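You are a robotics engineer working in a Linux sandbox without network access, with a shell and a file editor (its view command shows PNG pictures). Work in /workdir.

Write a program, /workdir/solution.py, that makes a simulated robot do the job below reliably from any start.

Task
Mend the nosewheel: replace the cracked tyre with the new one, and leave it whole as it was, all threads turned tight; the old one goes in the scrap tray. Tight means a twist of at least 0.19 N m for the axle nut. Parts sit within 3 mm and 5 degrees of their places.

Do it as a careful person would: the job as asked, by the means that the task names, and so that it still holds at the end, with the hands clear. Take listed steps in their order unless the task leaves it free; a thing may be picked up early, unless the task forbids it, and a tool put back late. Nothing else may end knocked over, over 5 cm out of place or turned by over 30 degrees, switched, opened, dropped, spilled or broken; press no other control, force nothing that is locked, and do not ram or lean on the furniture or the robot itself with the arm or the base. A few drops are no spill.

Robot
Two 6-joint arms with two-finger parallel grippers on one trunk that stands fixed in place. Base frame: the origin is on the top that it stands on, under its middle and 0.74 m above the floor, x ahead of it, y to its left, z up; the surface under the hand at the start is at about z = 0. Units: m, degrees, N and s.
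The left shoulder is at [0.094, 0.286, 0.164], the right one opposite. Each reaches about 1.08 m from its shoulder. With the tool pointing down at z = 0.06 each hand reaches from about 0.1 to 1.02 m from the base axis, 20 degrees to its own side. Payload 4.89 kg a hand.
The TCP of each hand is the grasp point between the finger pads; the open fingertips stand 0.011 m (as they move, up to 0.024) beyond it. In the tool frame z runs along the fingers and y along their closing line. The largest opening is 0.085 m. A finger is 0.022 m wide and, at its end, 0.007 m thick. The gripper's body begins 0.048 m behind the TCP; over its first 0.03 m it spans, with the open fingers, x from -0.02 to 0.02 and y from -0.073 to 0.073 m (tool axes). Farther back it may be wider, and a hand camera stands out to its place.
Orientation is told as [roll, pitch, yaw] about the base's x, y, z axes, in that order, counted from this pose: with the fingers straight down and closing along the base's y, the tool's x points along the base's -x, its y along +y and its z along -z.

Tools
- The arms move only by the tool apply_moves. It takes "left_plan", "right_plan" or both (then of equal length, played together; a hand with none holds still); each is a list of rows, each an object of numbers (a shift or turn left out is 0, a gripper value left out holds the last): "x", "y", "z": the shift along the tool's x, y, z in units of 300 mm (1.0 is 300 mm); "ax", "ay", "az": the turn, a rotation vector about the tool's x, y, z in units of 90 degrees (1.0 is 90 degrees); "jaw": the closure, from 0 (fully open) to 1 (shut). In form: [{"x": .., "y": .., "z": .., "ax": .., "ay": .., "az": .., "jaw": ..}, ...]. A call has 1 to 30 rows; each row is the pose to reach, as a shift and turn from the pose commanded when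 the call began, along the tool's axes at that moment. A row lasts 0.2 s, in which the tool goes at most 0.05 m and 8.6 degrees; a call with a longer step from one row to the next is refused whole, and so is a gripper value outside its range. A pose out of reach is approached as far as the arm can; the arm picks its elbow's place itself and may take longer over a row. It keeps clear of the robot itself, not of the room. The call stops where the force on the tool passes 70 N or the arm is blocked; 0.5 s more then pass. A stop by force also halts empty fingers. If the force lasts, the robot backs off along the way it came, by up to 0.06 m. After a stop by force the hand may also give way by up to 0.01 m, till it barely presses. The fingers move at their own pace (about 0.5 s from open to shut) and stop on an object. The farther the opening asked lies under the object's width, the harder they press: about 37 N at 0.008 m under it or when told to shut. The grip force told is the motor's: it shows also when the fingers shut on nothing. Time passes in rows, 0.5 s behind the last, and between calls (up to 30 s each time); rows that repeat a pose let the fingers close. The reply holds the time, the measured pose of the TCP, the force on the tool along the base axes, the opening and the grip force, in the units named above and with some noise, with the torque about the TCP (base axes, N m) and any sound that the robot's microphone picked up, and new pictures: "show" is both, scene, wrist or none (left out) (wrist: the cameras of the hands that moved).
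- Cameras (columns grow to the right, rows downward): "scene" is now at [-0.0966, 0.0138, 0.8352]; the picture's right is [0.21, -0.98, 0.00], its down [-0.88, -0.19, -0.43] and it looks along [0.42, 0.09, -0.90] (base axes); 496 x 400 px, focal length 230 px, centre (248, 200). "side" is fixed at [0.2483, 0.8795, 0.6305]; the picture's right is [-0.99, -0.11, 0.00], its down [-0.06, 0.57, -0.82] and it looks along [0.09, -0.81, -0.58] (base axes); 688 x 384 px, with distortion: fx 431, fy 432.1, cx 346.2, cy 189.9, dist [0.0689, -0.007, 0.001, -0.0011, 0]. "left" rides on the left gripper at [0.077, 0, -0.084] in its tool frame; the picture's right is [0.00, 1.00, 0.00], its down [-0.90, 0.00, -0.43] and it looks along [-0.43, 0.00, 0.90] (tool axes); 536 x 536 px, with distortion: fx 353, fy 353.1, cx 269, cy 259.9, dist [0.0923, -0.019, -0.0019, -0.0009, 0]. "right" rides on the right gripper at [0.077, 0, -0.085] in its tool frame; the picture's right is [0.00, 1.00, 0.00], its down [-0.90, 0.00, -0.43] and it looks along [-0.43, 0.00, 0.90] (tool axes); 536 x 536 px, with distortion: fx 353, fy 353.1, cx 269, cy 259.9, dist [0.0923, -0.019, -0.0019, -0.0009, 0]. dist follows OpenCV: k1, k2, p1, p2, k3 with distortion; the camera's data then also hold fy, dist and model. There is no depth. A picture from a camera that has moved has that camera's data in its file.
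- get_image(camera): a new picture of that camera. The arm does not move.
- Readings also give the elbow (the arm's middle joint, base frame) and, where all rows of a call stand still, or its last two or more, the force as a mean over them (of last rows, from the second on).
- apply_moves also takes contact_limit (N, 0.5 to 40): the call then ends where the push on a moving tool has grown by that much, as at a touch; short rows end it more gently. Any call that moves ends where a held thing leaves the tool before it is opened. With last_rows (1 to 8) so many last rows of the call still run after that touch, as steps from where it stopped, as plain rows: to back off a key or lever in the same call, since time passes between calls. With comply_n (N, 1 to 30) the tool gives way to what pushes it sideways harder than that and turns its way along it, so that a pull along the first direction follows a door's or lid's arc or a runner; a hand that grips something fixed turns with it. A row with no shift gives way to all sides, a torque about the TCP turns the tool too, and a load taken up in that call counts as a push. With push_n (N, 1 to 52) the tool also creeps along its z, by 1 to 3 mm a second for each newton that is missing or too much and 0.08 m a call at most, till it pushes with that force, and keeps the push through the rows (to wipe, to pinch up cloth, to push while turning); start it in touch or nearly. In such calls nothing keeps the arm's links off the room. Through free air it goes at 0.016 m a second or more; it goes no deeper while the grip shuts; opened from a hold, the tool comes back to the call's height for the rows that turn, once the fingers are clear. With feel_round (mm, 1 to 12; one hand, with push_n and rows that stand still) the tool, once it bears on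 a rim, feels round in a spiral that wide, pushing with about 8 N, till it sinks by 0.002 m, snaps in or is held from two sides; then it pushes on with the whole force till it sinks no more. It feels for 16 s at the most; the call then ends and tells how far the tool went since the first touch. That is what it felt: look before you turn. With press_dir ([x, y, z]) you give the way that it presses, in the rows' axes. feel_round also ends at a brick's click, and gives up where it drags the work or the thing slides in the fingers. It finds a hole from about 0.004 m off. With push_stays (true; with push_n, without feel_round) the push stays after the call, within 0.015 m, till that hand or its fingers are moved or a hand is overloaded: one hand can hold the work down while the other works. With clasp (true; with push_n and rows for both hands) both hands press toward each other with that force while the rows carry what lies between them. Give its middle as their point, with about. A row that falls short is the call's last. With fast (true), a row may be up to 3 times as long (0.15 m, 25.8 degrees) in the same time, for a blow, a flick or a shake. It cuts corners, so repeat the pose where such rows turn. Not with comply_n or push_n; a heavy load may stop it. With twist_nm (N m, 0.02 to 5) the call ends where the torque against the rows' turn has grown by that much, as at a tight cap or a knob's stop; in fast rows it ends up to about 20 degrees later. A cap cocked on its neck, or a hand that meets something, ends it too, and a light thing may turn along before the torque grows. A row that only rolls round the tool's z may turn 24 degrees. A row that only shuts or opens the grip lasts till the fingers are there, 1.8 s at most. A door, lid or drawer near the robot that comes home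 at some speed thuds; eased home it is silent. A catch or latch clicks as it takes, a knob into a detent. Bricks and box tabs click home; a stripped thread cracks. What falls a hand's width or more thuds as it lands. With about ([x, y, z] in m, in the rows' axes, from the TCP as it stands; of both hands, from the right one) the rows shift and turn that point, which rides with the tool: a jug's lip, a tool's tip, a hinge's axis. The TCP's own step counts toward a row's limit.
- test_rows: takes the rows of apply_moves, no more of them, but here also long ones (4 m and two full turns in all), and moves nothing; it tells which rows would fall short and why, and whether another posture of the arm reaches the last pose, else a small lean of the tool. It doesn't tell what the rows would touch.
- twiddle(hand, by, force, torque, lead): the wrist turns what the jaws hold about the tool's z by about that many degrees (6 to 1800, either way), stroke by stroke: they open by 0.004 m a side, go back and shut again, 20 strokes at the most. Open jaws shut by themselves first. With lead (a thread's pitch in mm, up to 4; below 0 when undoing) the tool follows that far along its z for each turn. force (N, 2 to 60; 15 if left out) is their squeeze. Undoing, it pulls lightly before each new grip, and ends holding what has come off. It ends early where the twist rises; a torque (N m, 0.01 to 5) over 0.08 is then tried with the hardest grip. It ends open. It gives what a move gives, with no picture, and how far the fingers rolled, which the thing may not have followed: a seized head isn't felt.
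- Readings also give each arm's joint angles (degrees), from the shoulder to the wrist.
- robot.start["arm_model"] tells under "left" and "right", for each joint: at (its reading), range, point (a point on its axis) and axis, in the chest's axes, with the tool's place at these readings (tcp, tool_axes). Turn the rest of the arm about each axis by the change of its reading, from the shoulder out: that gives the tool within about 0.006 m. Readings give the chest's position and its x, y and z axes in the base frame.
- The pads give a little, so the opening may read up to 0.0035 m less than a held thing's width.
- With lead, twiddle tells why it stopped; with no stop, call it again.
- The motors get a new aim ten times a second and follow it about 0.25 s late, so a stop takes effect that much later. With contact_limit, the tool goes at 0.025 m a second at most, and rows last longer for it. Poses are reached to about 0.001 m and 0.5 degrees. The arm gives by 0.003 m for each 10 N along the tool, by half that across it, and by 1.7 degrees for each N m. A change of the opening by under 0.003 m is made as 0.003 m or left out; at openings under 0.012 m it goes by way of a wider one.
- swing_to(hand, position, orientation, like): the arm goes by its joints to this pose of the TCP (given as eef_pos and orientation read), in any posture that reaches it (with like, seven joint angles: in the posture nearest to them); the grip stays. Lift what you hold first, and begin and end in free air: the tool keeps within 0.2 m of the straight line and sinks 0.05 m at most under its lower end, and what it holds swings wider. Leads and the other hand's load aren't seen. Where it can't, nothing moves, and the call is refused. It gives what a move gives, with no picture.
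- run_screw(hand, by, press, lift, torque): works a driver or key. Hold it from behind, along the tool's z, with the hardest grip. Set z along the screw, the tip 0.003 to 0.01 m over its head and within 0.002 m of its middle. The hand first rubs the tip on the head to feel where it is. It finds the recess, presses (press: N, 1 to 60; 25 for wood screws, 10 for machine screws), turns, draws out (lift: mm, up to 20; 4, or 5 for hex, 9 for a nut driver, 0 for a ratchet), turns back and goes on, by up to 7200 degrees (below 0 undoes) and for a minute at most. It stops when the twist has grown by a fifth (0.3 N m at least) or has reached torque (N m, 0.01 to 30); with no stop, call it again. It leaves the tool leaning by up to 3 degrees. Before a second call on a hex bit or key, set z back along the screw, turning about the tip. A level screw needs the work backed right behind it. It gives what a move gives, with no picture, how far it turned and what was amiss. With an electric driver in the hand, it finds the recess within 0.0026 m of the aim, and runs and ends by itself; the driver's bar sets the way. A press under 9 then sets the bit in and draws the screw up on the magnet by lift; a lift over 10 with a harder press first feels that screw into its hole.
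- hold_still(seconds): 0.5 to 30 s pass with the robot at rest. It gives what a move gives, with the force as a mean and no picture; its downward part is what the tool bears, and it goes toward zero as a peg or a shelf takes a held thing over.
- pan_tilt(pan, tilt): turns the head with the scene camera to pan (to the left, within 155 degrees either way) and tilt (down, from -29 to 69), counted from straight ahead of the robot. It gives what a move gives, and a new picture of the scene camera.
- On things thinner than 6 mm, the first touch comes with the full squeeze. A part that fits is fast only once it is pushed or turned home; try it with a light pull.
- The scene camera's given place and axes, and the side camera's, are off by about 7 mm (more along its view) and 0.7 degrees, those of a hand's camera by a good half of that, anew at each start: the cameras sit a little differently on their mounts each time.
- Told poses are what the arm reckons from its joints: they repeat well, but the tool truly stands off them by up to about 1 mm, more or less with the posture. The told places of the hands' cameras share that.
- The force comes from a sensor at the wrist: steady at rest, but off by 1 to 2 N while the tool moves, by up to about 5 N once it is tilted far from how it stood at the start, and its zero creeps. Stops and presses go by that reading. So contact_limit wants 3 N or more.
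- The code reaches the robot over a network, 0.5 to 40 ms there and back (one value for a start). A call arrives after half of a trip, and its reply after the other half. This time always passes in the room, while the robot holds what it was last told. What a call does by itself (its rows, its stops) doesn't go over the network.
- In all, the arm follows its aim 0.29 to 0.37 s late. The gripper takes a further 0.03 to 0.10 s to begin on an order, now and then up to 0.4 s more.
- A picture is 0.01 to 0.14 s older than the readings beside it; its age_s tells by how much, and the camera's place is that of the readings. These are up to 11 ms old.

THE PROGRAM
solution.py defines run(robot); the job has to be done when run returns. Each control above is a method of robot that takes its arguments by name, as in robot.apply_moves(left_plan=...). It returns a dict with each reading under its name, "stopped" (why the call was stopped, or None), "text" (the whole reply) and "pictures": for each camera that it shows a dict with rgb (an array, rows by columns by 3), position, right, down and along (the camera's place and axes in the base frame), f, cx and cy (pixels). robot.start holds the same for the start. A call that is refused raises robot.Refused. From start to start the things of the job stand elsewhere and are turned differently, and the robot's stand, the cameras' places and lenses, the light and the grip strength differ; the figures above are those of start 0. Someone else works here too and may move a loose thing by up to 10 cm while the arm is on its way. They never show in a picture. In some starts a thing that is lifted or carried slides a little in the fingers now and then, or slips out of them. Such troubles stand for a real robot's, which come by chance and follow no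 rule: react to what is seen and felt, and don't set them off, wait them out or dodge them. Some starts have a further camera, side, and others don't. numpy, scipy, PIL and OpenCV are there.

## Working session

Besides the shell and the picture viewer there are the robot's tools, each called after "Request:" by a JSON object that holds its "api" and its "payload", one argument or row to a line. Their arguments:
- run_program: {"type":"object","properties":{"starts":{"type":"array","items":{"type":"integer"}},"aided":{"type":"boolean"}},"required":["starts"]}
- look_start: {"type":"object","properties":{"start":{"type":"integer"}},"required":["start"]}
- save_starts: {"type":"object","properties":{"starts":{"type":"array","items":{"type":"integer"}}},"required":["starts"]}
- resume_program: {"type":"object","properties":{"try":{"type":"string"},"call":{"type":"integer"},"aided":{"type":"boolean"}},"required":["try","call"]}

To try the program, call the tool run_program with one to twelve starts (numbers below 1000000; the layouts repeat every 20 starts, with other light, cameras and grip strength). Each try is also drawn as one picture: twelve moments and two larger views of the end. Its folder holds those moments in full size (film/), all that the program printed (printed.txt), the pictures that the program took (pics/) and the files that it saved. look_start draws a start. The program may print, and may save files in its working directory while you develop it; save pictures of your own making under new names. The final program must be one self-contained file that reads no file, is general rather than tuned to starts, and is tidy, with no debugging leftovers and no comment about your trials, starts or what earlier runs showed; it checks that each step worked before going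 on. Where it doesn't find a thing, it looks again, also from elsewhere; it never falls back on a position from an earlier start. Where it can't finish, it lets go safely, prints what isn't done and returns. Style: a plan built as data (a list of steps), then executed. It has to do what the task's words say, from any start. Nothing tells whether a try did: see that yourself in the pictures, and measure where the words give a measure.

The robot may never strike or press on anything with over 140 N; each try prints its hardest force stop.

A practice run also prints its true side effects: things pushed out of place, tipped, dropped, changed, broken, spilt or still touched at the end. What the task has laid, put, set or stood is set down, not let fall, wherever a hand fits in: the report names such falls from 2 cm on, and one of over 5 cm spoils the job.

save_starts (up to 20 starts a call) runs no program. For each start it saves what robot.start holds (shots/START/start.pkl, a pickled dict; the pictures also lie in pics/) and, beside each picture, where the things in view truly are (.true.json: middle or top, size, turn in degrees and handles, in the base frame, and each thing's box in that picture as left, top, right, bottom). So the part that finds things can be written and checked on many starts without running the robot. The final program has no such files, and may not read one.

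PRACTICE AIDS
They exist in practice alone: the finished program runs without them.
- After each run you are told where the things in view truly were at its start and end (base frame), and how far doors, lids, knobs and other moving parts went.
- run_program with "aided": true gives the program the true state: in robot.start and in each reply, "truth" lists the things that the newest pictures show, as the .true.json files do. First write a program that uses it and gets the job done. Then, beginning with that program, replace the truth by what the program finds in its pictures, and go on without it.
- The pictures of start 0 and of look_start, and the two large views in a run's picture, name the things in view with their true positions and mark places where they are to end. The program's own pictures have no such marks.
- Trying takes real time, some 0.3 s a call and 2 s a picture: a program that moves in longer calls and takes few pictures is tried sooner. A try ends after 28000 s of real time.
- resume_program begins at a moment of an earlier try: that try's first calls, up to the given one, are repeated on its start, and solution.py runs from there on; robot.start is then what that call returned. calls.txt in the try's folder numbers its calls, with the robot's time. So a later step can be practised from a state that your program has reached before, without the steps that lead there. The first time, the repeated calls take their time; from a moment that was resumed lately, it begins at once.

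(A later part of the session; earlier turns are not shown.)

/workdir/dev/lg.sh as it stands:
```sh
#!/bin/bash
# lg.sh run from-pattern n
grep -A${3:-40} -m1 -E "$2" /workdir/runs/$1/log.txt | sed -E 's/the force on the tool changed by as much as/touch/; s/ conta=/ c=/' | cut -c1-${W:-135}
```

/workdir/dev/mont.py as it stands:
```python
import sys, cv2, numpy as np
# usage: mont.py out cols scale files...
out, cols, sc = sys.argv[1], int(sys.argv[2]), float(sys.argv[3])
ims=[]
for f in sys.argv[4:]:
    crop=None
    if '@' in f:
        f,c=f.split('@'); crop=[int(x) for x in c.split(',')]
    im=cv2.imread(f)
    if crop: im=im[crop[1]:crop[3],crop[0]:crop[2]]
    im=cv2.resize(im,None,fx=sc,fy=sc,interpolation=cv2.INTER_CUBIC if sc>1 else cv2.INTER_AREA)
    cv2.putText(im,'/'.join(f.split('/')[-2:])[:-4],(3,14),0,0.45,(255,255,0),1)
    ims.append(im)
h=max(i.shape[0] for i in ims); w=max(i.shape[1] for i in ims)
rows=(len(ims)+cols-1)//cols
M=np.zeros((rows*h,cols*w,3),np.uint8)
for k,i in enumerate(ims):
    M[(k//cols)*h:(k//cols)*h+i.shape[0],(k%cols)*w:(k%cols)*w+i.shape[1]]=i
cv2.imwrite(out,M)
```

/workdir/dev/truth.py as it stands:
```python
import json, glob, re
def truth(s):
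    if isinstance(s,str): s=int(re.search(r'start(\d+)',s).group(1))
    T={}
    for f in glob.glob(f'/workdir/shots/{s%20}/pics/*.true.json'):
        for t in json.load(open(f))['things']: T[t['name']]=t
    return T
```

Request:
{"api": "run_program", "payload": {
  "starts": [0,2,3,4,6,7,8,11,12,13,14,18],
  "aided": true
}}

```text
start 0: the program ran to its end; ended at 366 s after 239 calls; force stops 0; side effects: none; picture: runs/018_start0/film.png
truly, at the start (base frame, m): tyre middle [0.316, 0.383, 0.014], turned 31.0 degrees; outer rim middle [0.24, 0.18, 0.07], turned -90.0 degrees; axle spacer middle [0.24, 0.18, 0.089], turned -90.0 degrees; axle nut middle [0.24, 0.18, 0.099], turned -90.0 degrees; axle cap middle [0.24, 0.18, 0.113], turned -90.0 degrees; cracked tyre middle [0.24, 0.18, 0.057], turned -90.0 degrees; scrap tray top [0.27, -0.17, 0.004], turned -90.0 degrees; leaflet middle [0.589, 0.102, 0.133], turned -108.0 degrees; duct tape middle [0.69, 0.63, 0.024], turned -78.0 degrees
truly, at the end (base frame, m): tyre middle [0.24, 0.18, 0.057], turned 30.0 degrees; outer rim middle [0.24, 0.18, 0.071], turned -90.0 degrees; axle spacer middle [0.386, 0.242, 0.005], turned -92.0 degrees; axle nut middle [0.185, 0.281, 0.005], turned -58.0 degrees; axle cap middle [0.35, 0.216, 0.008], turned -97.0 degrees; cracked tyre middle [0.271, -0.17, 0.018], turned -95.0 degrees; scrap tray top [0.27, -0.17, 0.004], turned -90.0 degrees; leaflet middle [0.589, 0.102, 0.133], turned -108.0 degrees
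Could not fit the spacer: the fingers did not close on the spacer
Not done: fit the spacer; screw the nut on; tighten the nut; set the cap on; press the cap home

start 2: the program ran to its end; ended at 260 s after 198 calls; force stops 0; side effects: gear worn was dropped, not set down; picture: runs/018_start2/film.png
truly, at the start (base frame, m): tyre middle [0.156, 0.201, 0.014], turned -95.0 degrees; outer rim middle [0.24, -0.02, 0.07], turned -90.0 degrees; axle nut middle [0.24, -0.02, 0.099], turned -90.0 degrees; axle cap middle [0.24, -0.02, 0.113], turned -90.0 degrees; cracked tyre middle [0.24, -0.02, 0.057], turned -90.0 degrees; scrap tray top [0.27, -0.37, 0.004], turned -90.0 degrees; leaflet middle [0.569, -0.19, 0.133], turned -79.0 degrees; scrap tray middle [0.27, -0.37, 0.015], turned -90.0 degrees
truly, at the end (base frame, m): inner rim middle [0.24, -0.02, 0.049], turned -96.0 degrees; tyre middle [0.156, 0.201, 0.014], turned -95.0 degrees; outer rim middle [0.155, -0.105, 0.014], turned -104.0 degrees; axle spacer middle [0.24, 0.095, 0.005], turned -82.0 degrees; axle nut middle [0.335, 0.046, 0.005], turned -14.0 degrees; axle cap middle [0.35, -0.054, 0.008], turned -88.0 degrees; cracked tyre middle [0.241, -0.02, 0.057], turned -88.0 degrees; scrap tray top [0.27, -0.37, 0.004], turned -90.0 degrees; leaflet middle [0.569, -0.19, 0.133], turned -79.0 degrees
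Could not put the cracked tyre into the tray: there is no clear way to go
Not done: put the cracked tyre into the tray; fit the new tyre; fit the outer rim; fit the spacer; screw the nut on; tighten the nut; set the cap on; press the cap home

start 3: the program ran to its end; ended at 585 s after 375 calls; force stops 0; side effects: none; picture: runs/018_start3/film.png
truly, at the start (base frame, m): tyre middle [0.367, 0.219, 0.014], turned -69.0 degrees; outer rim middle [0.24, 0.23, 0.07], turned -90.0 degrees; axle nut middle [0.24, 0.23, 0.099], turned -90.0 degrees; axle cap middle [0.24, 0.23, 0.113], turned -90.0 degrees; cracked tyre middle [0.24, 0.23, 0.057], turned -90.0 degrees; scrap tray top [0.27, -0.12, 0.004], turned -90.0 degrees; leaflet middle [0.587, 0.084, 0.133], turned -92.0 degrees; scrap tray middle [0.27, -0.12, 0.015], turned -90.0 degrees; duct tape middle [0.69, 0.68, 0.024], turned -78.0 degrees
truly, at the end (base frame, m): tyre middle [0.24, 0.23, 0.057], turned -75.0 degrees; outer rim middle [0.24, 0.23, 0.07], turned -91.0 degrees; axle nut middle [0.24, 0.23, 0.099], turned -53.0 degrees; axle cap middle [0.24, 0.23, 0.113], turned -88.0 degrees; cracked tyre middle [0.272, -0.122, 0.018], turned -90.0 degrees; scrap tray top [0.27, -0.12, 0.004], turned -90.0 degrees; leaflet middle [0.587, 0.084, 0.133], turned -92.0 degrees
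The nosewheel is mended.

start 4: the program ran to its end; ended at 583 s after 382 calls; force stops 0; side effects: none; picture: runs/018_start4/film.png
truly, at the start (base frame, m): tyre middle [0.292, 0.189, 0.014], turned 9.0 degrees; outer rim middle [0.19, 0.13, 0.07], turned -90.0 degrees; axle nut middle [0.19, 0.13, 0.099], turned -90.0 degrees; axle cap middle [0.19, 0.13, 0.113], turned -90.0 degrees; cracked tyre middle [0.19, 0.13, 0.057], turned -90.0 degrees; scrap tray top [0.22, -0.22, 0.004], turned -90.0 degrees; leaflet middle [0.517, -0.069, 0.133], turned -81.0 degrees; duct tape middle [0.64, 0.58, 0.024], turned -78.0 degrees
truly, at the end (base frame, m): tyre middle [0.19, 0.13, 0.057], turned 15.0 degrees; outer rim middle [0.19, 0.13, 0.07], turned -150.0 degrees; axle nut middle [0.19, 0.13, 0.099], turned -28.0 degrees; axle cap middle [0.19, 0.13, 0.113], turned -89.0 degrees; cracked tyre middle [0.22, -0.222, 0.018], turned -89.0 degrees; scrap tray top [0.22, -0.22, 0.004], turned -90.0 degrees; leaflet middle [0.517, -0.069, 0.133], turned -81.0 degrees
The nosewheel is mended.

start 6: the program ran to its end; ended at 580 s after 377 calls; force stops 0; side effects: none; picture: runs/018_start6/film.png
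truly, at the start (base frame, m): tyre middle [0.215, 0.325, 0.014], turned 142.0 degrees; outer rim middle [0.24, 0.18, 0.07], turned -90.0 degrees; axle nut middle [0.24, 0.18, 0.099], turned -90.0 degrees; axle cap middle [0.24, 0.18, 0.113], turned -90.0 degrees; cracked tyre middle [0.24, 0.18, 0.057], turned -90.0 degrees; scrap tray top [0.27, -0.17, 0.004], turned -90.0 degrees; leaflet middle [0.538, 0.014, 0.133], turned -93.0 degrees; duct tape middle [0.69, 0.63, 0.024], turned -78.0 degrees; scrap tray middle [0.27, -0.17, 0.015], turned -90.0 degrees
truly, at the end (base frame, m): tyre middle [0.24, 0.181, 0.057], turned 135.0 degrees; outer rim middle [0.24, 0.18, 0.07], turned -90.0 degrees; axle nut middle [0.24, 0.18, 0.099], turned -20.0 degrees; axle cap middle [0.24, 0.18, 0.113], turned -90.0 degrees; cracked tyre middle [0.27, -0.17, 0.018], turned -95.0 degrees; scrap tray top [0.27, -0.17, 0.004], turned -90.0 degrees; leaflet middle [0.538, 0.014, 0.133], turned -93.0 degrees
The nosewheel is mended.

start 7: the program ran to its end; ended at 570 s after 374 calls; force stops 0; side effects: none; picture: runs/018_start7/film.png
truly, at the start (base frame, m): tyre middle [0.18, 0.288, 0.014], turned 14.0 degrees; outer rim middle [0.24, 0.08, 0.07], turned -90.0 degrees; axle nut middle [0.24, 0.08, 0.099], turned -90.0 degrees; axle cap middle [0.24, 0.08, 0.113], turned -90.0 degrees; cracked tyre middle [0.24, 0.08, 0.057], turned -90.0 degrees; scrap tray top [0.27, -0.27, 0.004], turned -90.0 degrees; leaflet middle [0.557, -0.115, 0.133], turned -102.0 degrees
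truly, at the end (base frame, m): tyre middle [0.24, 0.08, 0.057], turned 15.0 degrees; outer rim middle [0.24, 0.08, 0.07], turned -89.0 degrees; axle nut middle [0.24, 0.08, 0.099], turned -25.0 degrees; axle cap middle [0.24, 0.08, 0.113], turned -90.0 degrees; cracked tyre middle [0.269, -0.27, 0.018], turned -96.0 degrees; scrap tray top [0.27, -0.27, 0.004], turned -90.0 degrees; leaflet middle [0.557, -0.115, 0.133], turned -102.0 degrees
The nosewheel is mended.

start 8: the program ran to its end; ended at 587 s after 375 calls; force stops 0; side effects: none; picture: runs/018_start8/film.png
truly, at the start (base frame, m): tyre middle [0.276, 0.341, 0.014], turned 62.0 degrees; outer rim middle [0.24, 0.18, 0.07], turned -90.0 degrees; axle nut middle [0.24, 0.18, 0.099], turned -90.0 degrees; axle cap middle [0.24, 0.18, 0.113], turned -90.0 degrees; cracked tyre middle [0.24, 0.18, 0.057], turned -90.0 degrees; scrap tray top [0.27, -0.17, 0.004], turned -90.0 degrees; leaflet middle [0.519, -0.007, 0.133], turned -77.0 degrees; duct tape middle [0.69, 0.63, 0.024], turned -78.0 degrees; scrap tray middle [0.27, -0.17, 0.015], turned -90.0 degrees
truly, at the end (base frame, m): tyre middle [0.24, 0.18, 0.057], turned 58.0 degrees; outer rim middle [0.24, 0.18, 0.07], turned -105.0 degrees; axle nut middle [0.24, 0.18, 0.099], turned -78.0 degrees; axle cap middle [0.24, 0.18, 0.113], turned -105.0 degrees; cracked tyre middle [0.27, -0.17, 0.018], turned -95.0 degrees; scrap tray top [0.27, -0.17, 0.004], turned -90.0 degrees; leaflet middle [0.519, -0.007, 0.133], turned -77.0 degrees
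The nosewheel is mended.

start 11: the program ran to its end; ended at 557 s after 379 calls; force stops 0; side effects: none; picture: runs/018_start11/film.png
truly, at the start (base frame, m): tyre middle [0.353, 0.258, 0.014], turned 9.0 degrees; outer rim middle [0.24, 0.08, 0.07], turned -90.0 degrees; axle spacer middle [0.24, 0.08, 0.089], turned -90.0 degrees; axle nut middle [0.24, 0.08, 0.099], turned -90.0 degrees; axle cap middle [0.24, 0.08, 0.113], turned -90.0 degrees; cracked tyre middle [0.24, 0.08, 0.057], turned -90.0 degrees; scrap tray top [0.27, -0.27, 0.004], turned -90.0 degrees; leaflet middle [0.534, -0.094, 0.133], turned -96.0 degrees; stubby screwdriver middle [0.69, -0.56, 0.017], turned -110.0 degrees
truly, at the end (base frame, m): tyre middle [0.24, 0.08, 0.057], turned 8.0 degrees; outer rim middle [0.24, 0.08, 0.07], turned -106.0 degrees; axle spacer middle [0.24, 0.08, 0.089], turned -76.0 degrees; axle nut middle [0.24, 0.08, 0.099], turned -41.0 degrees; axle cap middle [0.24, 0.08, 0.113], turned -90.0 degrees; cracked tyre middle [0.273, -0.271, 0.018], turned -97.0 degrees; scrap tray top [0.27, -0.27, 0.004], turned -90.0 degrees; leaflet middle [0.534, -0.094, 0.133], turned -96.0 degrees
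The nosewheel is mended.

start 12: the program ran to its end; ended at 290 s after 215 calls; force stops 0; side effects: gear worn was dropped, not set down; picture: runs/018_start12/film.png
truly, at the start (base frame, m): tyre middle [0.141, 0.267, 0.014], turned 50.0 degrees; outer rim middle [0.14, 0.13, 0.07], turned -90.0 degrees; axle spacer middle [0.14, 0.13, 0.089], turned -90.0 degrees; axle nut middle [0.14, 0.13, 0.099], turned -90.0 degrees; axle cap middle [0.14, 0.13, 0.113], turned -90.0 degrees; cracked tyre middle [0.14, 0.13, 0.057], turned -90.0 degrees; scrap tray top [0.17, -0.22, 0.004], turned -90.0 degrees; leaflet middle [0.451, 0.125, 0.133], turned -93.0 degrees; duct tape middle [0.59, 0.58, 0.024], turned -78.0 degrees
truly, at the end (base frame, m): inner rim middle [0.14, 0.13, 0.049], turned -91.0 degrees; tyre middle [0.141, 0.267, 0.014], turned 50.0 degrees; outer rim middle [0.249, 0.255, 0.014], turned -94.0 degrees; axle spacer middle [0.219, 0.035, 0.005], turned -118.0 degrees; axle nut middle [0.245, 0.18, 0.005], turned -11.0 degrees; axle cap middle [0.25, 0.095, 0.008], turned -85.0 degrees; cracked tyre middle [0.14, 0.13, 0.057], turned -90.0 degrees; scrap tray top [0.17, -0.22, 0.004], turned -90.0 degrees; leaflet middle [0.451, 0.125, 0.133], turned -93.0 degrees
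Could not put the cracked tyre into the tray: there is no clear way to go
Not done: put the cracked tyre into the tray; fit the new tyre; fit the outer rim; fit the spacer; screw the nut on; tighten the nut; set the cap on; press the cap home

start 13: the program ran to its end; ended at 533 s after 343 calls; force stops 0; side effects: none; picture: runs/018_start13/film.png
truly, at the start (base frame, m): tyre middle [0.35, 0.258, 0.014], turned -32.0 degrees; outer rim middle [0.24, 0.18, 0.07], turned -90.0 degrees; axle nut middle [0.24, 0.18, 0.099], turned -90.0 degrees; axle cap middle [0.24, 0.18, 0.113], turned -90.0 degrees; cracked tyre middle [0.24, 0.18, 0.057], turned -90.0 degrees; scrap tray top [0.27, -0.17, 0.004], turned -90.0 degrees; leaflet middle [0.546, 0.124, 0.133], turned -89.0 degrees
truly, at the end (base frame, m): tyre middle [0.24, 0.18, 0.057], turned -28.0 degrees; outer rim middle [0.24, 0.18, 0.07], turned -90.0 degrees; axle nut middle [0.24, 0.18, 0.099], turned -23.0 degrees; axle cap middle [0.363, 0.034, 0.008], turned -93.0 degrees; cracked tyre middle [0.273, -0.171, 0.018], turned -95.0 degrees; scrap tray top [0.27, -0.17, 0.004], turned -90.0 degrees; leaflet middle [0.546, 0.124, 0.133], turned -89.0 degrees; scrap tray middle [0.27, -0.17, 0.015], turned -90.0 degrees
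Could not set the cap on: the fingers did not close on the cap
Not done: set the cap on; press the cap home

start 14: the program ran to its end; ended at 295 s after 216 calls; force stops 0; side effects: gear worn was dropped, not set down; picture: runs/018_start14/film.png
truly, at the start (base frame, m): tyre middle [0.179, 0.266, 0.014], turned -2.0 degrees; outer rim middle [0.14, 0.13, 0.07], turned -90.0 degrees; axle spacer middle [0.14, 0.13, 0.089], turned -90.0 degrees; axle nut middle [0.14, 0.13, 0.099], turned -90.0 degrees; axle cap middle [0.14, 0.13, 0.113], turned -90.0 degrees; cracked tyre middle [0.14, 0.13, 0.057], turned -90.0 degrees; scrap tray top [0.17, -0.22, 0.004], turned -90.0 degrees; leaflet middle [0.46, 0.075, 0.133], turned -83.0 degrees; duct tape middle [0.59, 0.58, 0.024], turned -78.0 degrees
truly, at the end (base frame, m): inner rim middle [0.14, 0.13, 0.049], turned -91.0 degrees; tyre middle [0.179, 0.266, 0.014], turned -2.0 degrees; outer rim middle [0.282, 0.231, 0.014], turned -83.0 degrees; axle spacer middle [0.221, 0.026, 0.005], turned -89.0 degrees; axle nut middle [0.251, 0.16, 0.005], turned -13.0 degrees; axle cap middle [0.246, 0.085, 0.008], turned -85.0 degrees; cracked tyre middle [0.14, 0.13, 0.057], turned -91.0 degrees; scrap tray top [0.17, -0.22, 0.004], turned -90.0 degrees; leaflet middle [0.46, 0.075, 0.133], turned -83.0 degrees
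Could not put the cracked tyre into the tray: there is no clear way to go
Not done: put the cracked tyre into the tray; fit the new tyre; fit the outer rim; fit the spacer; screw the nut on; tighten the nut; set the cap on; press the cap home

start 18: the program ran to its end; ended at 222 s after 156 calls; force stops 0; side effects: none; picture: runs/018_start18/film.png
truly, at the start (base frame, m): tyre middle [0.226, 0.245, 0.014], turned 68.0 degrees; outer rim middle [0.19, 0.08, 0.07], turned -90.0 degrees; axle nut middle [0.19, 0.08, 0.099], turned -90.0 degrees; axle cap middle [0.19, 0.08, 0.113], turned -90.0 degrees; cracked tyre middle [0.19, 0.08, 0.057], turned -90.0 degrees; scrap tray top [0.22, -0.27, 0.004], turned -90.0 degrees; leaflet middle [0.468, 0.099, 0.133], turned -110.0 degrees; stubby screwdriver middle [0.64, -0.56, 0.017], turned -110.0 degrees
truly, at the end (base frame, m): tyre middle [0.226, 0.245, 0.014], turned 68.0 degrees; outer rim middle [0.19, 0.08, 0.071], turned -90.0 degrees; axle spacer middle [0.285, 0.151, 0.005], turned -95.0 degrees; axle nut middle [0.305, 0.081, 0.005], turned -16.0 degrees; axle cap middle [0.285, 0.015, 0.008], turned -164.0 degrees; cracked tyre middle [0.19, 0.08, 0.057], turned -90.0 degrees; scrap tray top [0.22, -0.27, 0.004], turned -90.0 degrees; leaflet middle [0.468, 0.099, 0.133], turned -110.0 degrees
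Could not lift the outer rim off: stopped in row 1 (right hand): the held thing left the tool; the commanded pose is now the measured one
Not done: lift the outer rim off; put the cracked tyre into the tray; fit the new tyre; fit the outer rim; fit the spacer; screw the nut on; tighten the nut; set the cap on; press the cap home
```

```bash
cd /workdir && for s in 2 12 14; do echo == $s; dev/lg.sh 018_start$s ">take_off  cracked" 14; done; echo == ok3; dev/lg.sh 018_start3 ">take_off  cracked" 22
```

```text
== 2
>take_off  cracked tyre
>seize  right cracked tyre [240.2 -20.6] 0.0424
   #168 r t245.4 p[239.8 -20.5 169.4] o[0.0 0.0 138.2] F[-0.3 1.0 0.9] Mz0.01 w14.0 g0   
   #169 r t249.8 p[240.4 -20.5 81.2] o[0.0 -0.1 138.1] F[-0.1 1.5 4.9] Mz0.01 w14.0 g1 c=7  
   #170 r t251.5 p[240.4 -20.4 80.5] o[-0.1 0.0 138.1] F[0.0 1.4 3.6] Mz0.0 w28.0 g0   
   #171 r t253.1 p[240.3 -20.6 97.8] o[0.0 0.0 138.1] F[-0.3 1.6 -0.4] Mz-0.01 w28.0 g0   
   #172 r t256.6 p[240.3 -21.1 170.8] o[-0.1 0.0 138.1] F[-0.8 1.8 -0.3] Mz-0.01 w28.0 g0 c=15  
>check_load  right
>holds  right
   #173 PIC 9 inner rim[240 -20 49]t0 tyre[156 201 14]t0 outer rim[155 -105 14]t0 axle nut[335 46 5]t0 axle cap[350 -54 8]t0 cracked ty
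<holds True
   #174 test right hand would fall short: row 15 (row 15: the arm would meet the robot's body; short by 0.019 m and 0.0 degrees; no cle
   #175 test right hand would fall short: row 15 (row 15: the arm would meet the robot's body; short by 0.019 m and 0.0 degrees; no cle
   #176 test right hand would fall short: row 15 (row 15: the arm would meet the robot's body; short by 0.019 m and 0.0 degrees; no cle
   #177 test right hand would fall short: row 15 (row 15: the arm would meet the robot's body; short by 0.019 m and 0.0 degrees; no cle
== 12
>take_off  cracked tyre
>seize  right cracked tyre [140.5 130.2] 0.0424
   #185 r t274.4 p[140.4 130.2 169.4] o[0.3 0.0 -97.1] F[0.0 -0.7 0.1] Mz0.01 w13.6 g0   
   #186 r t278.9 p[140.9 130.4 81.2] o[0.2 0.0 -97.1] F[-0.4 -1.2 4.0] Mz0.02 w13.6 g0 c=7  
   #187 r t281.1 p[140.9 130.4 81.3] o[0.2 0.0 -97.1] F[-0.5 -0.1 0.5] Mz0.02 w28.1 g0   
   #188 r t282.8 p[140.8 130.0 97.7] o[0.2 0.0 -97.1] F[-0.2 -0.2 -0.6] Mz-0.01 w28.1 g0   
   #189 r t286.3 p[140.0 129.9 169.6] o[0.2 0.0 -97.0] F[-0.2 -0.4 -1.0] Mz0.0 w28.1 g0 c=15  
>check_load  right
>holds  right
   #190 PIC 14 inner rim[140 130 49]t0 tyre[141 267 14]t0 outer rim[249 255 14]t0 axle spacer[219 35 5]t0 axle nut[245 180 5]t0 axle ca
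<holds True
   #191 test right hand would fall short: row 15 (row 15: the arm would meet the robot's body; short by 0.008 m and 0.0 degrees; no cle
   #192 test right hand would fall short: row 15 (row 15: the arm would meet the robot's body; short by 0.008 m and 0.0 degrees; no cle
   #193 test right hand would fall short: row 15 (row 15: the arm would meet the robot's body; short by 0.008 m and 0.0 degrees; no cle
   #194 test right hand would fall short: row 15 (row 15: the arm would meet the robot's body; short by 0.008 m and 0.0 degrees; no cle
== 14
>take_off  cracked tyre
>seize  right cracked tyre [138.8 129.3] 0.0429
   #185 r t278.7 p[139.0 129.7 169.4] o[0.2 -0.1 -97.2] F[0.1 0.0 0.1] Mz0.01 w13.6 g0   
   #186 r t283.3 p[139.1 129.6 81.5] o[0.1 0.0 -97.2] F[0.2 0.4 1.1] Mz0.01 w13.6 g0 c=7 STOP  touch  
   #187 r t284.2 p[139.2 129.1 81.5] o[0.1 0.0 -97.2] F[-0.2 -0.1 2.9] Mz0.01 w13.6 g0 c=7  
   #188 r t285.3 p[139.3 129.2 81.4] o[0.2 0.0 -97.2] F[0.1 -0.4 3.0] Mz0.0 w30.4 g0   
   #189 r t287.1 p[139.1 128.9 97.8] o[0.1 0.0 -97.2] F[-0.3 0.4 -1.0] Mz0.0 w30.4 g0   
   #190 r t290.7 p[139.3 128.8 169.7] o[0.1 0.0 -97.2] F[0.2 0.5 -1.5] Mz-0.03 w30.4 g0 c=15  
>check_load  right
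>holds  right
   #191 PIC 14 inner rim[140 130 49]t0 tyre[179 266 14]t0 outer rim[282 231 14]t0 axle spacer[221 26 5]t0 axle nut[251 160 5]t0 axle ca
<holds True
   #192 test right hand would fall short: row 15 (row 15: the arm would meet the robot's body; short by 0.008 m and 0.0 degrees; no cle
   #193 test right hand would fall short: row 15 (row 15: the arm would meet the robot's body; short by 0.008 m and 0.0 degrees; no cle
   #194 test right hand would fall short: row 15 (row 15: the arm would meet the robot's body; short by 0.008 m and 0.0 degrees; no cle
== ok3
>take_off  cracked tyre
>seize  right cracked tyre [239.6 229.3] 0.0421
   #168 r t255.1 p[238.7 229.8 169.8] o[0.0 0.0 -177.0] F[1.0 -0.4 0.0] Mz-0.01 w14.1 g0   
   #169 r t259.6 p[239.8 229.4 80.9] o[-0.1 0.0 -177.0] F[0.2 -0.7 3.7] Mz0.0 w14.1 g0 c=7  
   #170 r t261.1 p[239.7 229.8 80.4] o[-0.1 0.0 -177.0] F[0.4 0.0 2.0] Mz0.01 w28.5 g0   
   #171 r t262.8 p[239.9 228.9 97.4] o[0.0 0.0 -177.0] F[0.8 -0.2 -1.1] Mz-0.01 w28.5 g0   
   #172 r t266.4 p[239.5 228.7 170.3] o[-0.1 0.0 -177.0] F[1.0 -0.4 -0.9] Mz-0.03 w28.5 g0 c=15  
>check_load  right
>holds  right
   #173 PIC 9 inner rim[240 230 49]t0 tyre[367 219 14]t0 outer rim[315 115 14]t0 axle nut[176 325 5]t0 axle cap[286 336 8]t0 cracked ty
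<holds True
   #175 r t269.0 p[272.2 -122.2 170.2] o[-0.2 0.0 -177.0] F[0.5 -0.3 -0.2] Mz-0.01 w28.5 g0   
>check_load  right
>holds  right
   #176 PIC 10 tyre[367 219 14]t0 outer rim[315 115 14]t0 axle nut[176 325 5]t0 axle cap[286 336 8]t0 cracked tyre[272 -122 147]t0 scra
<holds True
>set_down  right 0.0040
   #177 r t273.7 p[272.4 -122.0 72.5] o[-0.1 0.0 -177.0] F[0.5 -0.1 -0.1] Mz0.01 w28.5 g0 c=6  
   #178 r t275.2 p[272.5 -122.0 53.0] o[-0.1 0.0 -177.0] F[0.5 -0.1 0.1] Mz0.0 w28.5 g0 c=6  
   #179 r t277.8 p[272.4 -122.0 41.3] o[-0.1 0.0 -177.0] F[0.3 0.0 0.7] Mz0.0 w28.5 g0 c=3.5 STOP  touch  
   #180 r t279.0 p[272.3 -122.1 40.9] o[-0.1 0.0 -177.0] F[1.1 -0.4 0.1] Mz0.0 w28.5 g0 c=3.5 STOP  touch  
   #181 r t280.1 p[272.4 -122.0 41.0] o[-0.1 0.0 -177.0] F[1.1 -0.3 0.5] Mz0.0 w14.4 g0   
   #182 r t281.4 p[272.3 -122.1 66.0] o[-0.1 0.0 -177.0] F[0.4 0.0 -0.1] Mz-0.02 w14.4 g0   
```

```bash
cd /workdir && for s in 0 13 18; do echo == $s; tail -n 19 runs/018_start$s/log.txt | cut -c1-250; done
```

```text
== 0
>examine  right spacer [305.3 275.5]
   #232 r t353.0 p[228.4 275.2 169.4] o[0.0 0.2 -179.9] F[0.2 -1.0 0.7] Mz0.01 w42.0 g0   
   #233 PIC 15 tyre[240 180 57]t0 outer rim[240 180 71]t0 axle spacer[305 276 5]t0 axle nut[185 281 5]t0 axle cap[350 216 8]t0 cracked tyre[271 -170 18]t0
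>spot   spacer [305.3 275.5] 0.1600
<spot ([305.8 276.0],[240.8 231.0])
>fit_outline  spacer [305.8 276.0] 0.0000
<fit_outline [305.7 275.5]
<examine [305.7 275.5]
<locate [305.7 275.5]
>seize  right spacer [305.7 275.5] 0.0000
   #235 r t354.4 p[306.1 275.2 170.2] o[0.0 0.1 -179.9] F[0.7 -1.1 0.9] Mz0.01 w34.1 g0   
   #236 r t359.1 p[306.3 275.6 70.6] o[0.0 0.2 -179.9] F[0.7 -0.6 -0.3] Mz0.02 w34.1 g0 conta=7  
   #237 r t361.5 p[306.2 275.7 25.9] o[0.0 0.2 -179.9] F[0.3 -0.1 0.6] Mz0.03 w34.1 g0 conta=7  
   #238 r t362.6 p[306.2 275.7 25.8] o[0.0 0.2 -179.9] F[0.2 -0.1 0.9] Mz0.04 w0.0 g30   
!seize the fingers did not close on the spacer
!pick_up the fingers did not close on the spacer
!fit the fingers did not close on the spacer
>stand_clear 
   #239 r t366.1 p[306.1 275.5 299.6] o[0.0 0.2 -179.9] F[0.1 -0.5 0.5] Mz0.0 w0.0 g30   
== 13
>examine  right cap [344.9 129.9]
   #336 r t520.0 p[358.0 206.2 169.8] o[0.2 0.1 80.5] F[-0.6 -0.7 0.5] Mz0.01 w12.0 g0   
   #337 PIC 17 tyre[240 180 57]t0 outer rim[240 180 70]t0 axle spacer[240 180 89]t0 axle nut[240 180 99]t0 axle cap[345 130 8]t0 cracked tyre[273 -171 18]t0 scrap tray[270 -170 15]t0
>spot   cap [344.9 129.9] 0.1600
<spot ([345.4 129.9])
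>fit_outline  cap [345.4 129.9] 0.0000
<fit_outline [345.3 130.3]
<examine [345.3 130.3]
<locate [345.3 130.3]
>seize  right cap [345.3 130.3] 0.0000
   #339 r t521.3 p[345.8 131.3 169.4] o[0.1 -0.1 95.7] F[-0.2 -0.1 0.4] Mz0.04 w34.1 g0   
   #340 r t525.9 p[345.7 130.9 70.8] o[0.2 0.0 95.7] F[0.2 0.0 0.4] Mz0.0 w34.1 g0 conta=7  
   #341 r t528.4 p[345.8 131.1 26.1] o[0.1 0.0 95.7] F[0.2 0.0 0.7] Mz0.01 w34.1 g0 conta=7  
   #342 r t529.4 p[345.8 131.1 26.1] o[0.1 0.0 95.7] F[0.2 -0.3 0.2] Mz0.01 w0.0 g31   
!seize the fingers did not close on the cap
!pick_up the fingers did not close on the cap
!fit the fingers did not close on the cap
>stand_clear 
   #343 r t532.8 p[345.2 130.0 300.2] o[0.1 -0.1 95.7] F[-0.2 -1.0 0.4] Mz0.0 w0.0 g31   
== 18
   #143 r t202.9 p[285.3 150.3 37.6] o[-0.2 -0.1 -154.0] F[-0.1 0.4 0.4] Mz0.02 w18.0 g37 conta=6  
   #144 r t205.8 p[284.8 150.5 25.6] o[-0.2 -0.1 -154.0] F[0.4 0.3 0.6] Mz0.01 w18.0 g37 conta=3.5 STOP  the force on the tool changed by as much as  
   #145 r t206.9 p[284.9 150.5 25.6] o[-0.2 -0.1 -154.0] F[0.2 0.4 0.6] Mz0.01 w18.0 g36 conta=3.5 STOP  the force on the tool changed by as much as  
   #146 r t207.9 p[284.9 150.5 25.6] o[-0.2 -0.1 -154.0] F[0.5 0.2 0.2] Mz0.01 w33.8 g0   
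   #147 r t209.1 p[284.7 150.0 50.4] o[-0.2 -0.1 -154.0] F[-0.5 0.2 0.0] Mz-0.02 w33.8 g0   
   #148 r t210.3 p[284.9 150.2 170.4] o[-0.2 0.0 -154.0] F[-0.4 -0.1 0.1] Mz-0.01 w33.8 g0   
>remove  outer rim
>take_off  outer rim
>seize  right outer rim [189.7 79.5] 0.0561
   #150 r t211.7 p[189.7 79.7 170.1] o[-0.1 0.1 -149.7] F[-0.2 0.8 -0.5] Mz0.01 w42.1 g0   
   #151 r t215.3 p[189.7 79.4 98.8] o[-0.1 0.0 -149.7] F[0.0 -0.1 -0.1] Mz0.01 w42.1 g0 conta=7  
   #152 r t216.3 p[189.7 79.4 98.9] o[-0.1 0.1 -149.7] F[-0.1 -0.1 0.4] Mz0.0 w25.9 g37   
   #153 r t217.9 p[189.8 79.7 117.0] o[-0.1 0.1 -149.7] F[0.3 1.0 -0.2] Mz-0.01 w22.7 g2   
   #154 r t218.3 p[189.8 79.7 117.1] o[-0.1 0.1 -149.7] F[0.8 1.8 0.0] Mz-0.01 w5.8 g37 conta=15 STOP  the held thing left the tool; the commanded  
!take_off stopped in row 1 (right hand): the held thing left the tool; the commanded pose is now the measured one
!remove stopped in row 1 (right hand): the held thing left the tool; the commanded pose is now the measured one
>stand_clear 
   #155 r t219.3 p[189.8 79.7 117.1] o[-0.1 0.1 -149.7] F[0.4 1.1 0.0] Mz-0.01 w42.5 g0   
   #156 r t221.9 p[189.4 79.3 300.0] o[-0.1 0.1 -149.7] F[-0.7 -0.6 0.1] Mz-0.01 w42.5 g0   
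```

```bash
cd /workdir && for s in 2 12; do grep -c "test right" runs/018_start$s/log.txt; grep "test right" runs/018_start$s/log.txt | cut -c8-200 | sed -E 's/^ *[0-9]* ?//' | sort | uniq -c; grep -n -B3 -A3 "test" runs/018_start$s/calls.txt | tail -n 5 | cut -c1-300; done; python3 - <<'EOF'
import sys; sys.path.insert(0,'dev')
from truth import truth
import numpy as np, pickle
m=pickle.load(open('shots/0/start.pkl','rb'))['arm_model']['right']
print({k:np.round(v,3).tolist() for k,v in m.items() if k in('point','axis','range','at')})
for s in range(20):
    T=truth(s); t=T['scrap tray']; p=np.array((t.get('top') or t['centre'])[:2]); h=T['outer rim']['centre'][:2]; ty=T['tyre']['centre'][:2]
    print(s,h,p,round(np.linalg.norm(p-[.06,-.42]),3),'tyre',ty, round(np.linalg.norm(np.array(ty)-[.06,-.42]),3), round(np.linalg.norm(np.array(ty)-[.06,.42]),3), 'leaf',T['leaflet']['centre'][:2],T['leaflet']['yaw'])
EOF
python3 dev/mont.py m1.png 3 0.75 runs/018_start{2,12}/film/$(ls runs/018_start2/film | tail -n 1) 2>/dev/null; ls runs/018_start2/film
```

```text
23
     10 test right hand would fall short: row 15 (row 15: the arm would meet the robot's body; short by 0.019 m and 0.0 degrees; no clear posture reaches the last 
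      1 test right hand would fall short: row 15 (row 15: the arm would meet the robot's body; short by 0.023 m and 0.0 degrees; no clear posture reaches the last 
      1 test right hand would fall short: row 15 (row 15: the arm would meet the robot's body; short by 0.063 m and 0.0 degrees; no clear posture reaches the last 
      2 test right hand would fall short: row 15 (row 15: the arm would meet the robot's body; short by 0.066 m and 0.0 degrees; no clear posture reaches the last 
      1 test right hand would fall short: row 16 (row 16: the arm would meet the robot's body; short by 0.019 m and 0.0 degrees; no clear posture reaches the last 
      1 test right hand would fall short: row 17 (row 17: the arm would meet the robot's body; short by 0.019 m and 0.0 degrees; no clear posture reaches the last 
      1 test right hand would fall short: row 18 (row 18: the arm would meet the robot's body; short by 0.019 m and 0.0 degrees; no clear posture reaches the last 
      1 test right hand would fall short: row 19 (row 19: the arm would meet the robot's body; short by 0.019 m and 0.0 degrees; no clear posture reaches the last 
      1 test right hand would fall short: row 20 (row 20: the arm would meet the robot's body; short by 0.019 m and 0.0 degrees; no clear posture reaches the last 
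      1 test right hand would fall short: row 21 (row 21: the arm would meet the robot's body; short by 0.019 m and 0.0 degrees; no clear posture reaches the last 
      1 test right hand would fall short: row 22 (row 22: the arm would meet the robot's body; short by 0.019 m and 0.0 degrees; no clear posture reaches the last 
      1 test right hand would fall short: row 23 (row 23: the arm would meet the robot's body; short by 0.019 m and 0.0 degrees; no clear posture reaches the last 
      1 test right hand would fall short: row 24 (row 24: the arm would meet the robot's body; short by 0.019 m and 0.0 degrees; no clear posture reaches the last 
194:194 256.9 s test_rows
195:195 256.9 s test_rows
196:196 256.9 s test_rows
197-197 258.0 s apply_moves
198-198 260.0 s apply_moves
23
     16 test right hand would fall short: row 15 (row 15: the arm would meet the robot's body; short by 0.008 m and 0.0 degrees; no clear posture reaches the last 
      1 test right hand would fall short: row 16 (row 16: the arm would meet the robot's body; short by 0.008 m and 0.0 degrees; no clear posture reaches the last 
      1 test right hand would fall short: row 17 (row 17: the arm would meet the robot's body; short by 0.008 m and 0.0 degrees; no clear posture reaches the last 
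      1 test right hand would fall short: row 18 (row 18: the arm would meet the robot's body; short by 0.008 m and 0.0 degrees; no clear posture reaches the last 
      1 test right hand would fall short: row 19 (row 19: the arm would meet the robot's body; short by 0.008 m and 0.0 degrees; no clear posture reaches the last 
      1 test right hand would fall short: row 20 (row 20: the arm would meet the robot's body; short by 0.008 m and 0.0 degrees; no clear posture reaches the last 
      1 test right hand would fall short: row 21 (row 21: the arm would meet the robot's body; short by 0.008 m and 0.0 degrees; no clear posture reaches the last 
      1 test right hand would fall short: row 22 (row 22: the arm would meet the robot's body; short by 0.008 m and 0.0 degrees; no clear posture reaches the last 
211:211 286.8 s test_rows
212:212 286.9 s test_rows
213:213 286.9 s test_rows
214-214 288.2 s apply_moves
215-215 290.3 s apply_moves
{'at': [30.55, 9.68, 0.0, 73.04, 82.68, 90.06, 30.58], 'range': [[-170.0, 170.0], [-95.0, 112.0], [0.0, 0.0], [2.0, 164.0], [-66.0, 273.0], [-170.0, 170.0], [-175.0, 175.0]], 'point': [[0.06, -0.42, 0.0], [-0.01, -0.301, 0.0], [-0.01, -0.301, 0.0], [0.118, -0.378, 0.419], [0.453, -0.18, 0.469], [0.388, -0.071, 0.469], [0.474, -0.02, 0.369]], 'axis': [[0.0, 0.0, 1.0], [-0.508, 0.861, 0.0], [0.0, 0.0, 0.0], [-0.508, 0.861, 0.0], [0.508, -0.861, 0.0], [-0.861, -0.508, 0.001], [0.0, -0.001, -1.0]]}
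0 [0.24, 0.18] [ 0.27 -0.17] 0.326 tyre [0.316, 0.383] 0.843 0.259 leaf [0.589, 0.102] -108.0
1 [0.24, 0.18] [ 0.27 -0.17] 0.326 tyre [0.255, 0.4] 0.843 0.196 leaf [0.551, 0.153] -96.0
2 [0.24, -0.02] [ 0.27 -0.37] 0.216 tyre [0.156, 0.201] 0.628 0.239 leaf [0.569, -0.19] -79.0
3 [0.24, 0.23] [ 0.27 -0.12] 0.366 tyre [0.367, 0.219] 0.709 0.367 leaf [0.587, 0.084] -92.0
4 [0.19, 0.13] [ 0.22 -0.22] 0.256 tyre [0.292, 0.189] 0.652 0.327 leaf [0.517, -0.069] -81.0
5 [0.24, 0.23] [ 0.27 -0.12] 0.366 tyre [0.112, 0.262] 0.684 0.166 leaf [0.511, 0.25] -93.0
6 [0.24, 0.18] [ 0.27 -0.17] 0.326 tyre [0.215, 0.325] 0.761 0.182 leaf [0.538, 0.014] -93.0
7 [0.24, 0.08] [ 0.27 -0.27] 0.258 tyre [0.18, 0.288] 0.718 0.178 leaf [0.557, -0.115] -102.0
8 [0.24, 0.18] [ 0.27 -0.17] 0.326 tyre [0.276, 0.341] 0.791 0.23 leaf [0.519, -0.007] -77.0
9 [0.19, 0.23] [ 0.22 -0.12] 0.34 tyre [0.372, 0.411] 0.888 0.312 leaf [0.478, 0.018] -92.0
10 [0.24, 0.18] [ 0.27 -0.17] 0.326 tyre [0.477, 0.29] 0.823 0.437 leaf [0.526, -0.025] -75.0
11 [0.24, 0.08] [ 0.27 -0.27] 0.258 tyre [0.353, 0.258] 0.739 0.335 leaf [0.534, -0.094] -96.0
12 [0.14, 0.13] [ 0.17 -0.22] 0.228 tyre [0.141, 0.267] 0.692 0.173 leaf [0.451, 0.125] -93.0
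13 [0.24, 0.18] [ 0.27 -0.17] 0.326 tyre [0.35, 0.258] 0.737 0.332 leaf [0.546, 0.124] -89.0
14 [0.14, 0.13] [ 0.17 -0.22] 0.228 tyre [0.179, 0.266] 0.696 0.195 leaf [0.46, 0.075] -83.0
15 [0.24, 0.18] [ 0.27 -0.17] 0.326 tyre [0.274, 0.384] 0.832 0.217 leaf [0.561, 0.046] -93.0
16 [0.14, 0.23] [ 0.17 -0.12] 0.32 tyre [0.243, 0.104] 0.555 0.365 leaf [0.453, 0.142] -85.0
17 [0.24, 0.23] [ 0.27 -0.12] 0.366 tyre [0.214, 0.463] 0.896 0.16 leaf [0.505, 0.193] -106.0
18 [0.19, 0.08] [ 0.22 -0.27] 0.219 tyre [0.226, 0.245] 0.685 0.241 leaf [0.468, 0.099] -110.0
19 [0.19, 0.23] [ 0.22 -0.12] 0.34 tyre [0.286, 0.35] 0.802 0.237 leaf [0.535, 0.075] -99.0
00_0s.png
01_18s.png
02_37s.png
03_57s.png
04_77s.png
05_97s.png
06_111s.png
07_135s.png
08_163s.png
09_194s.png
10_231s.png
11_260s.png
```

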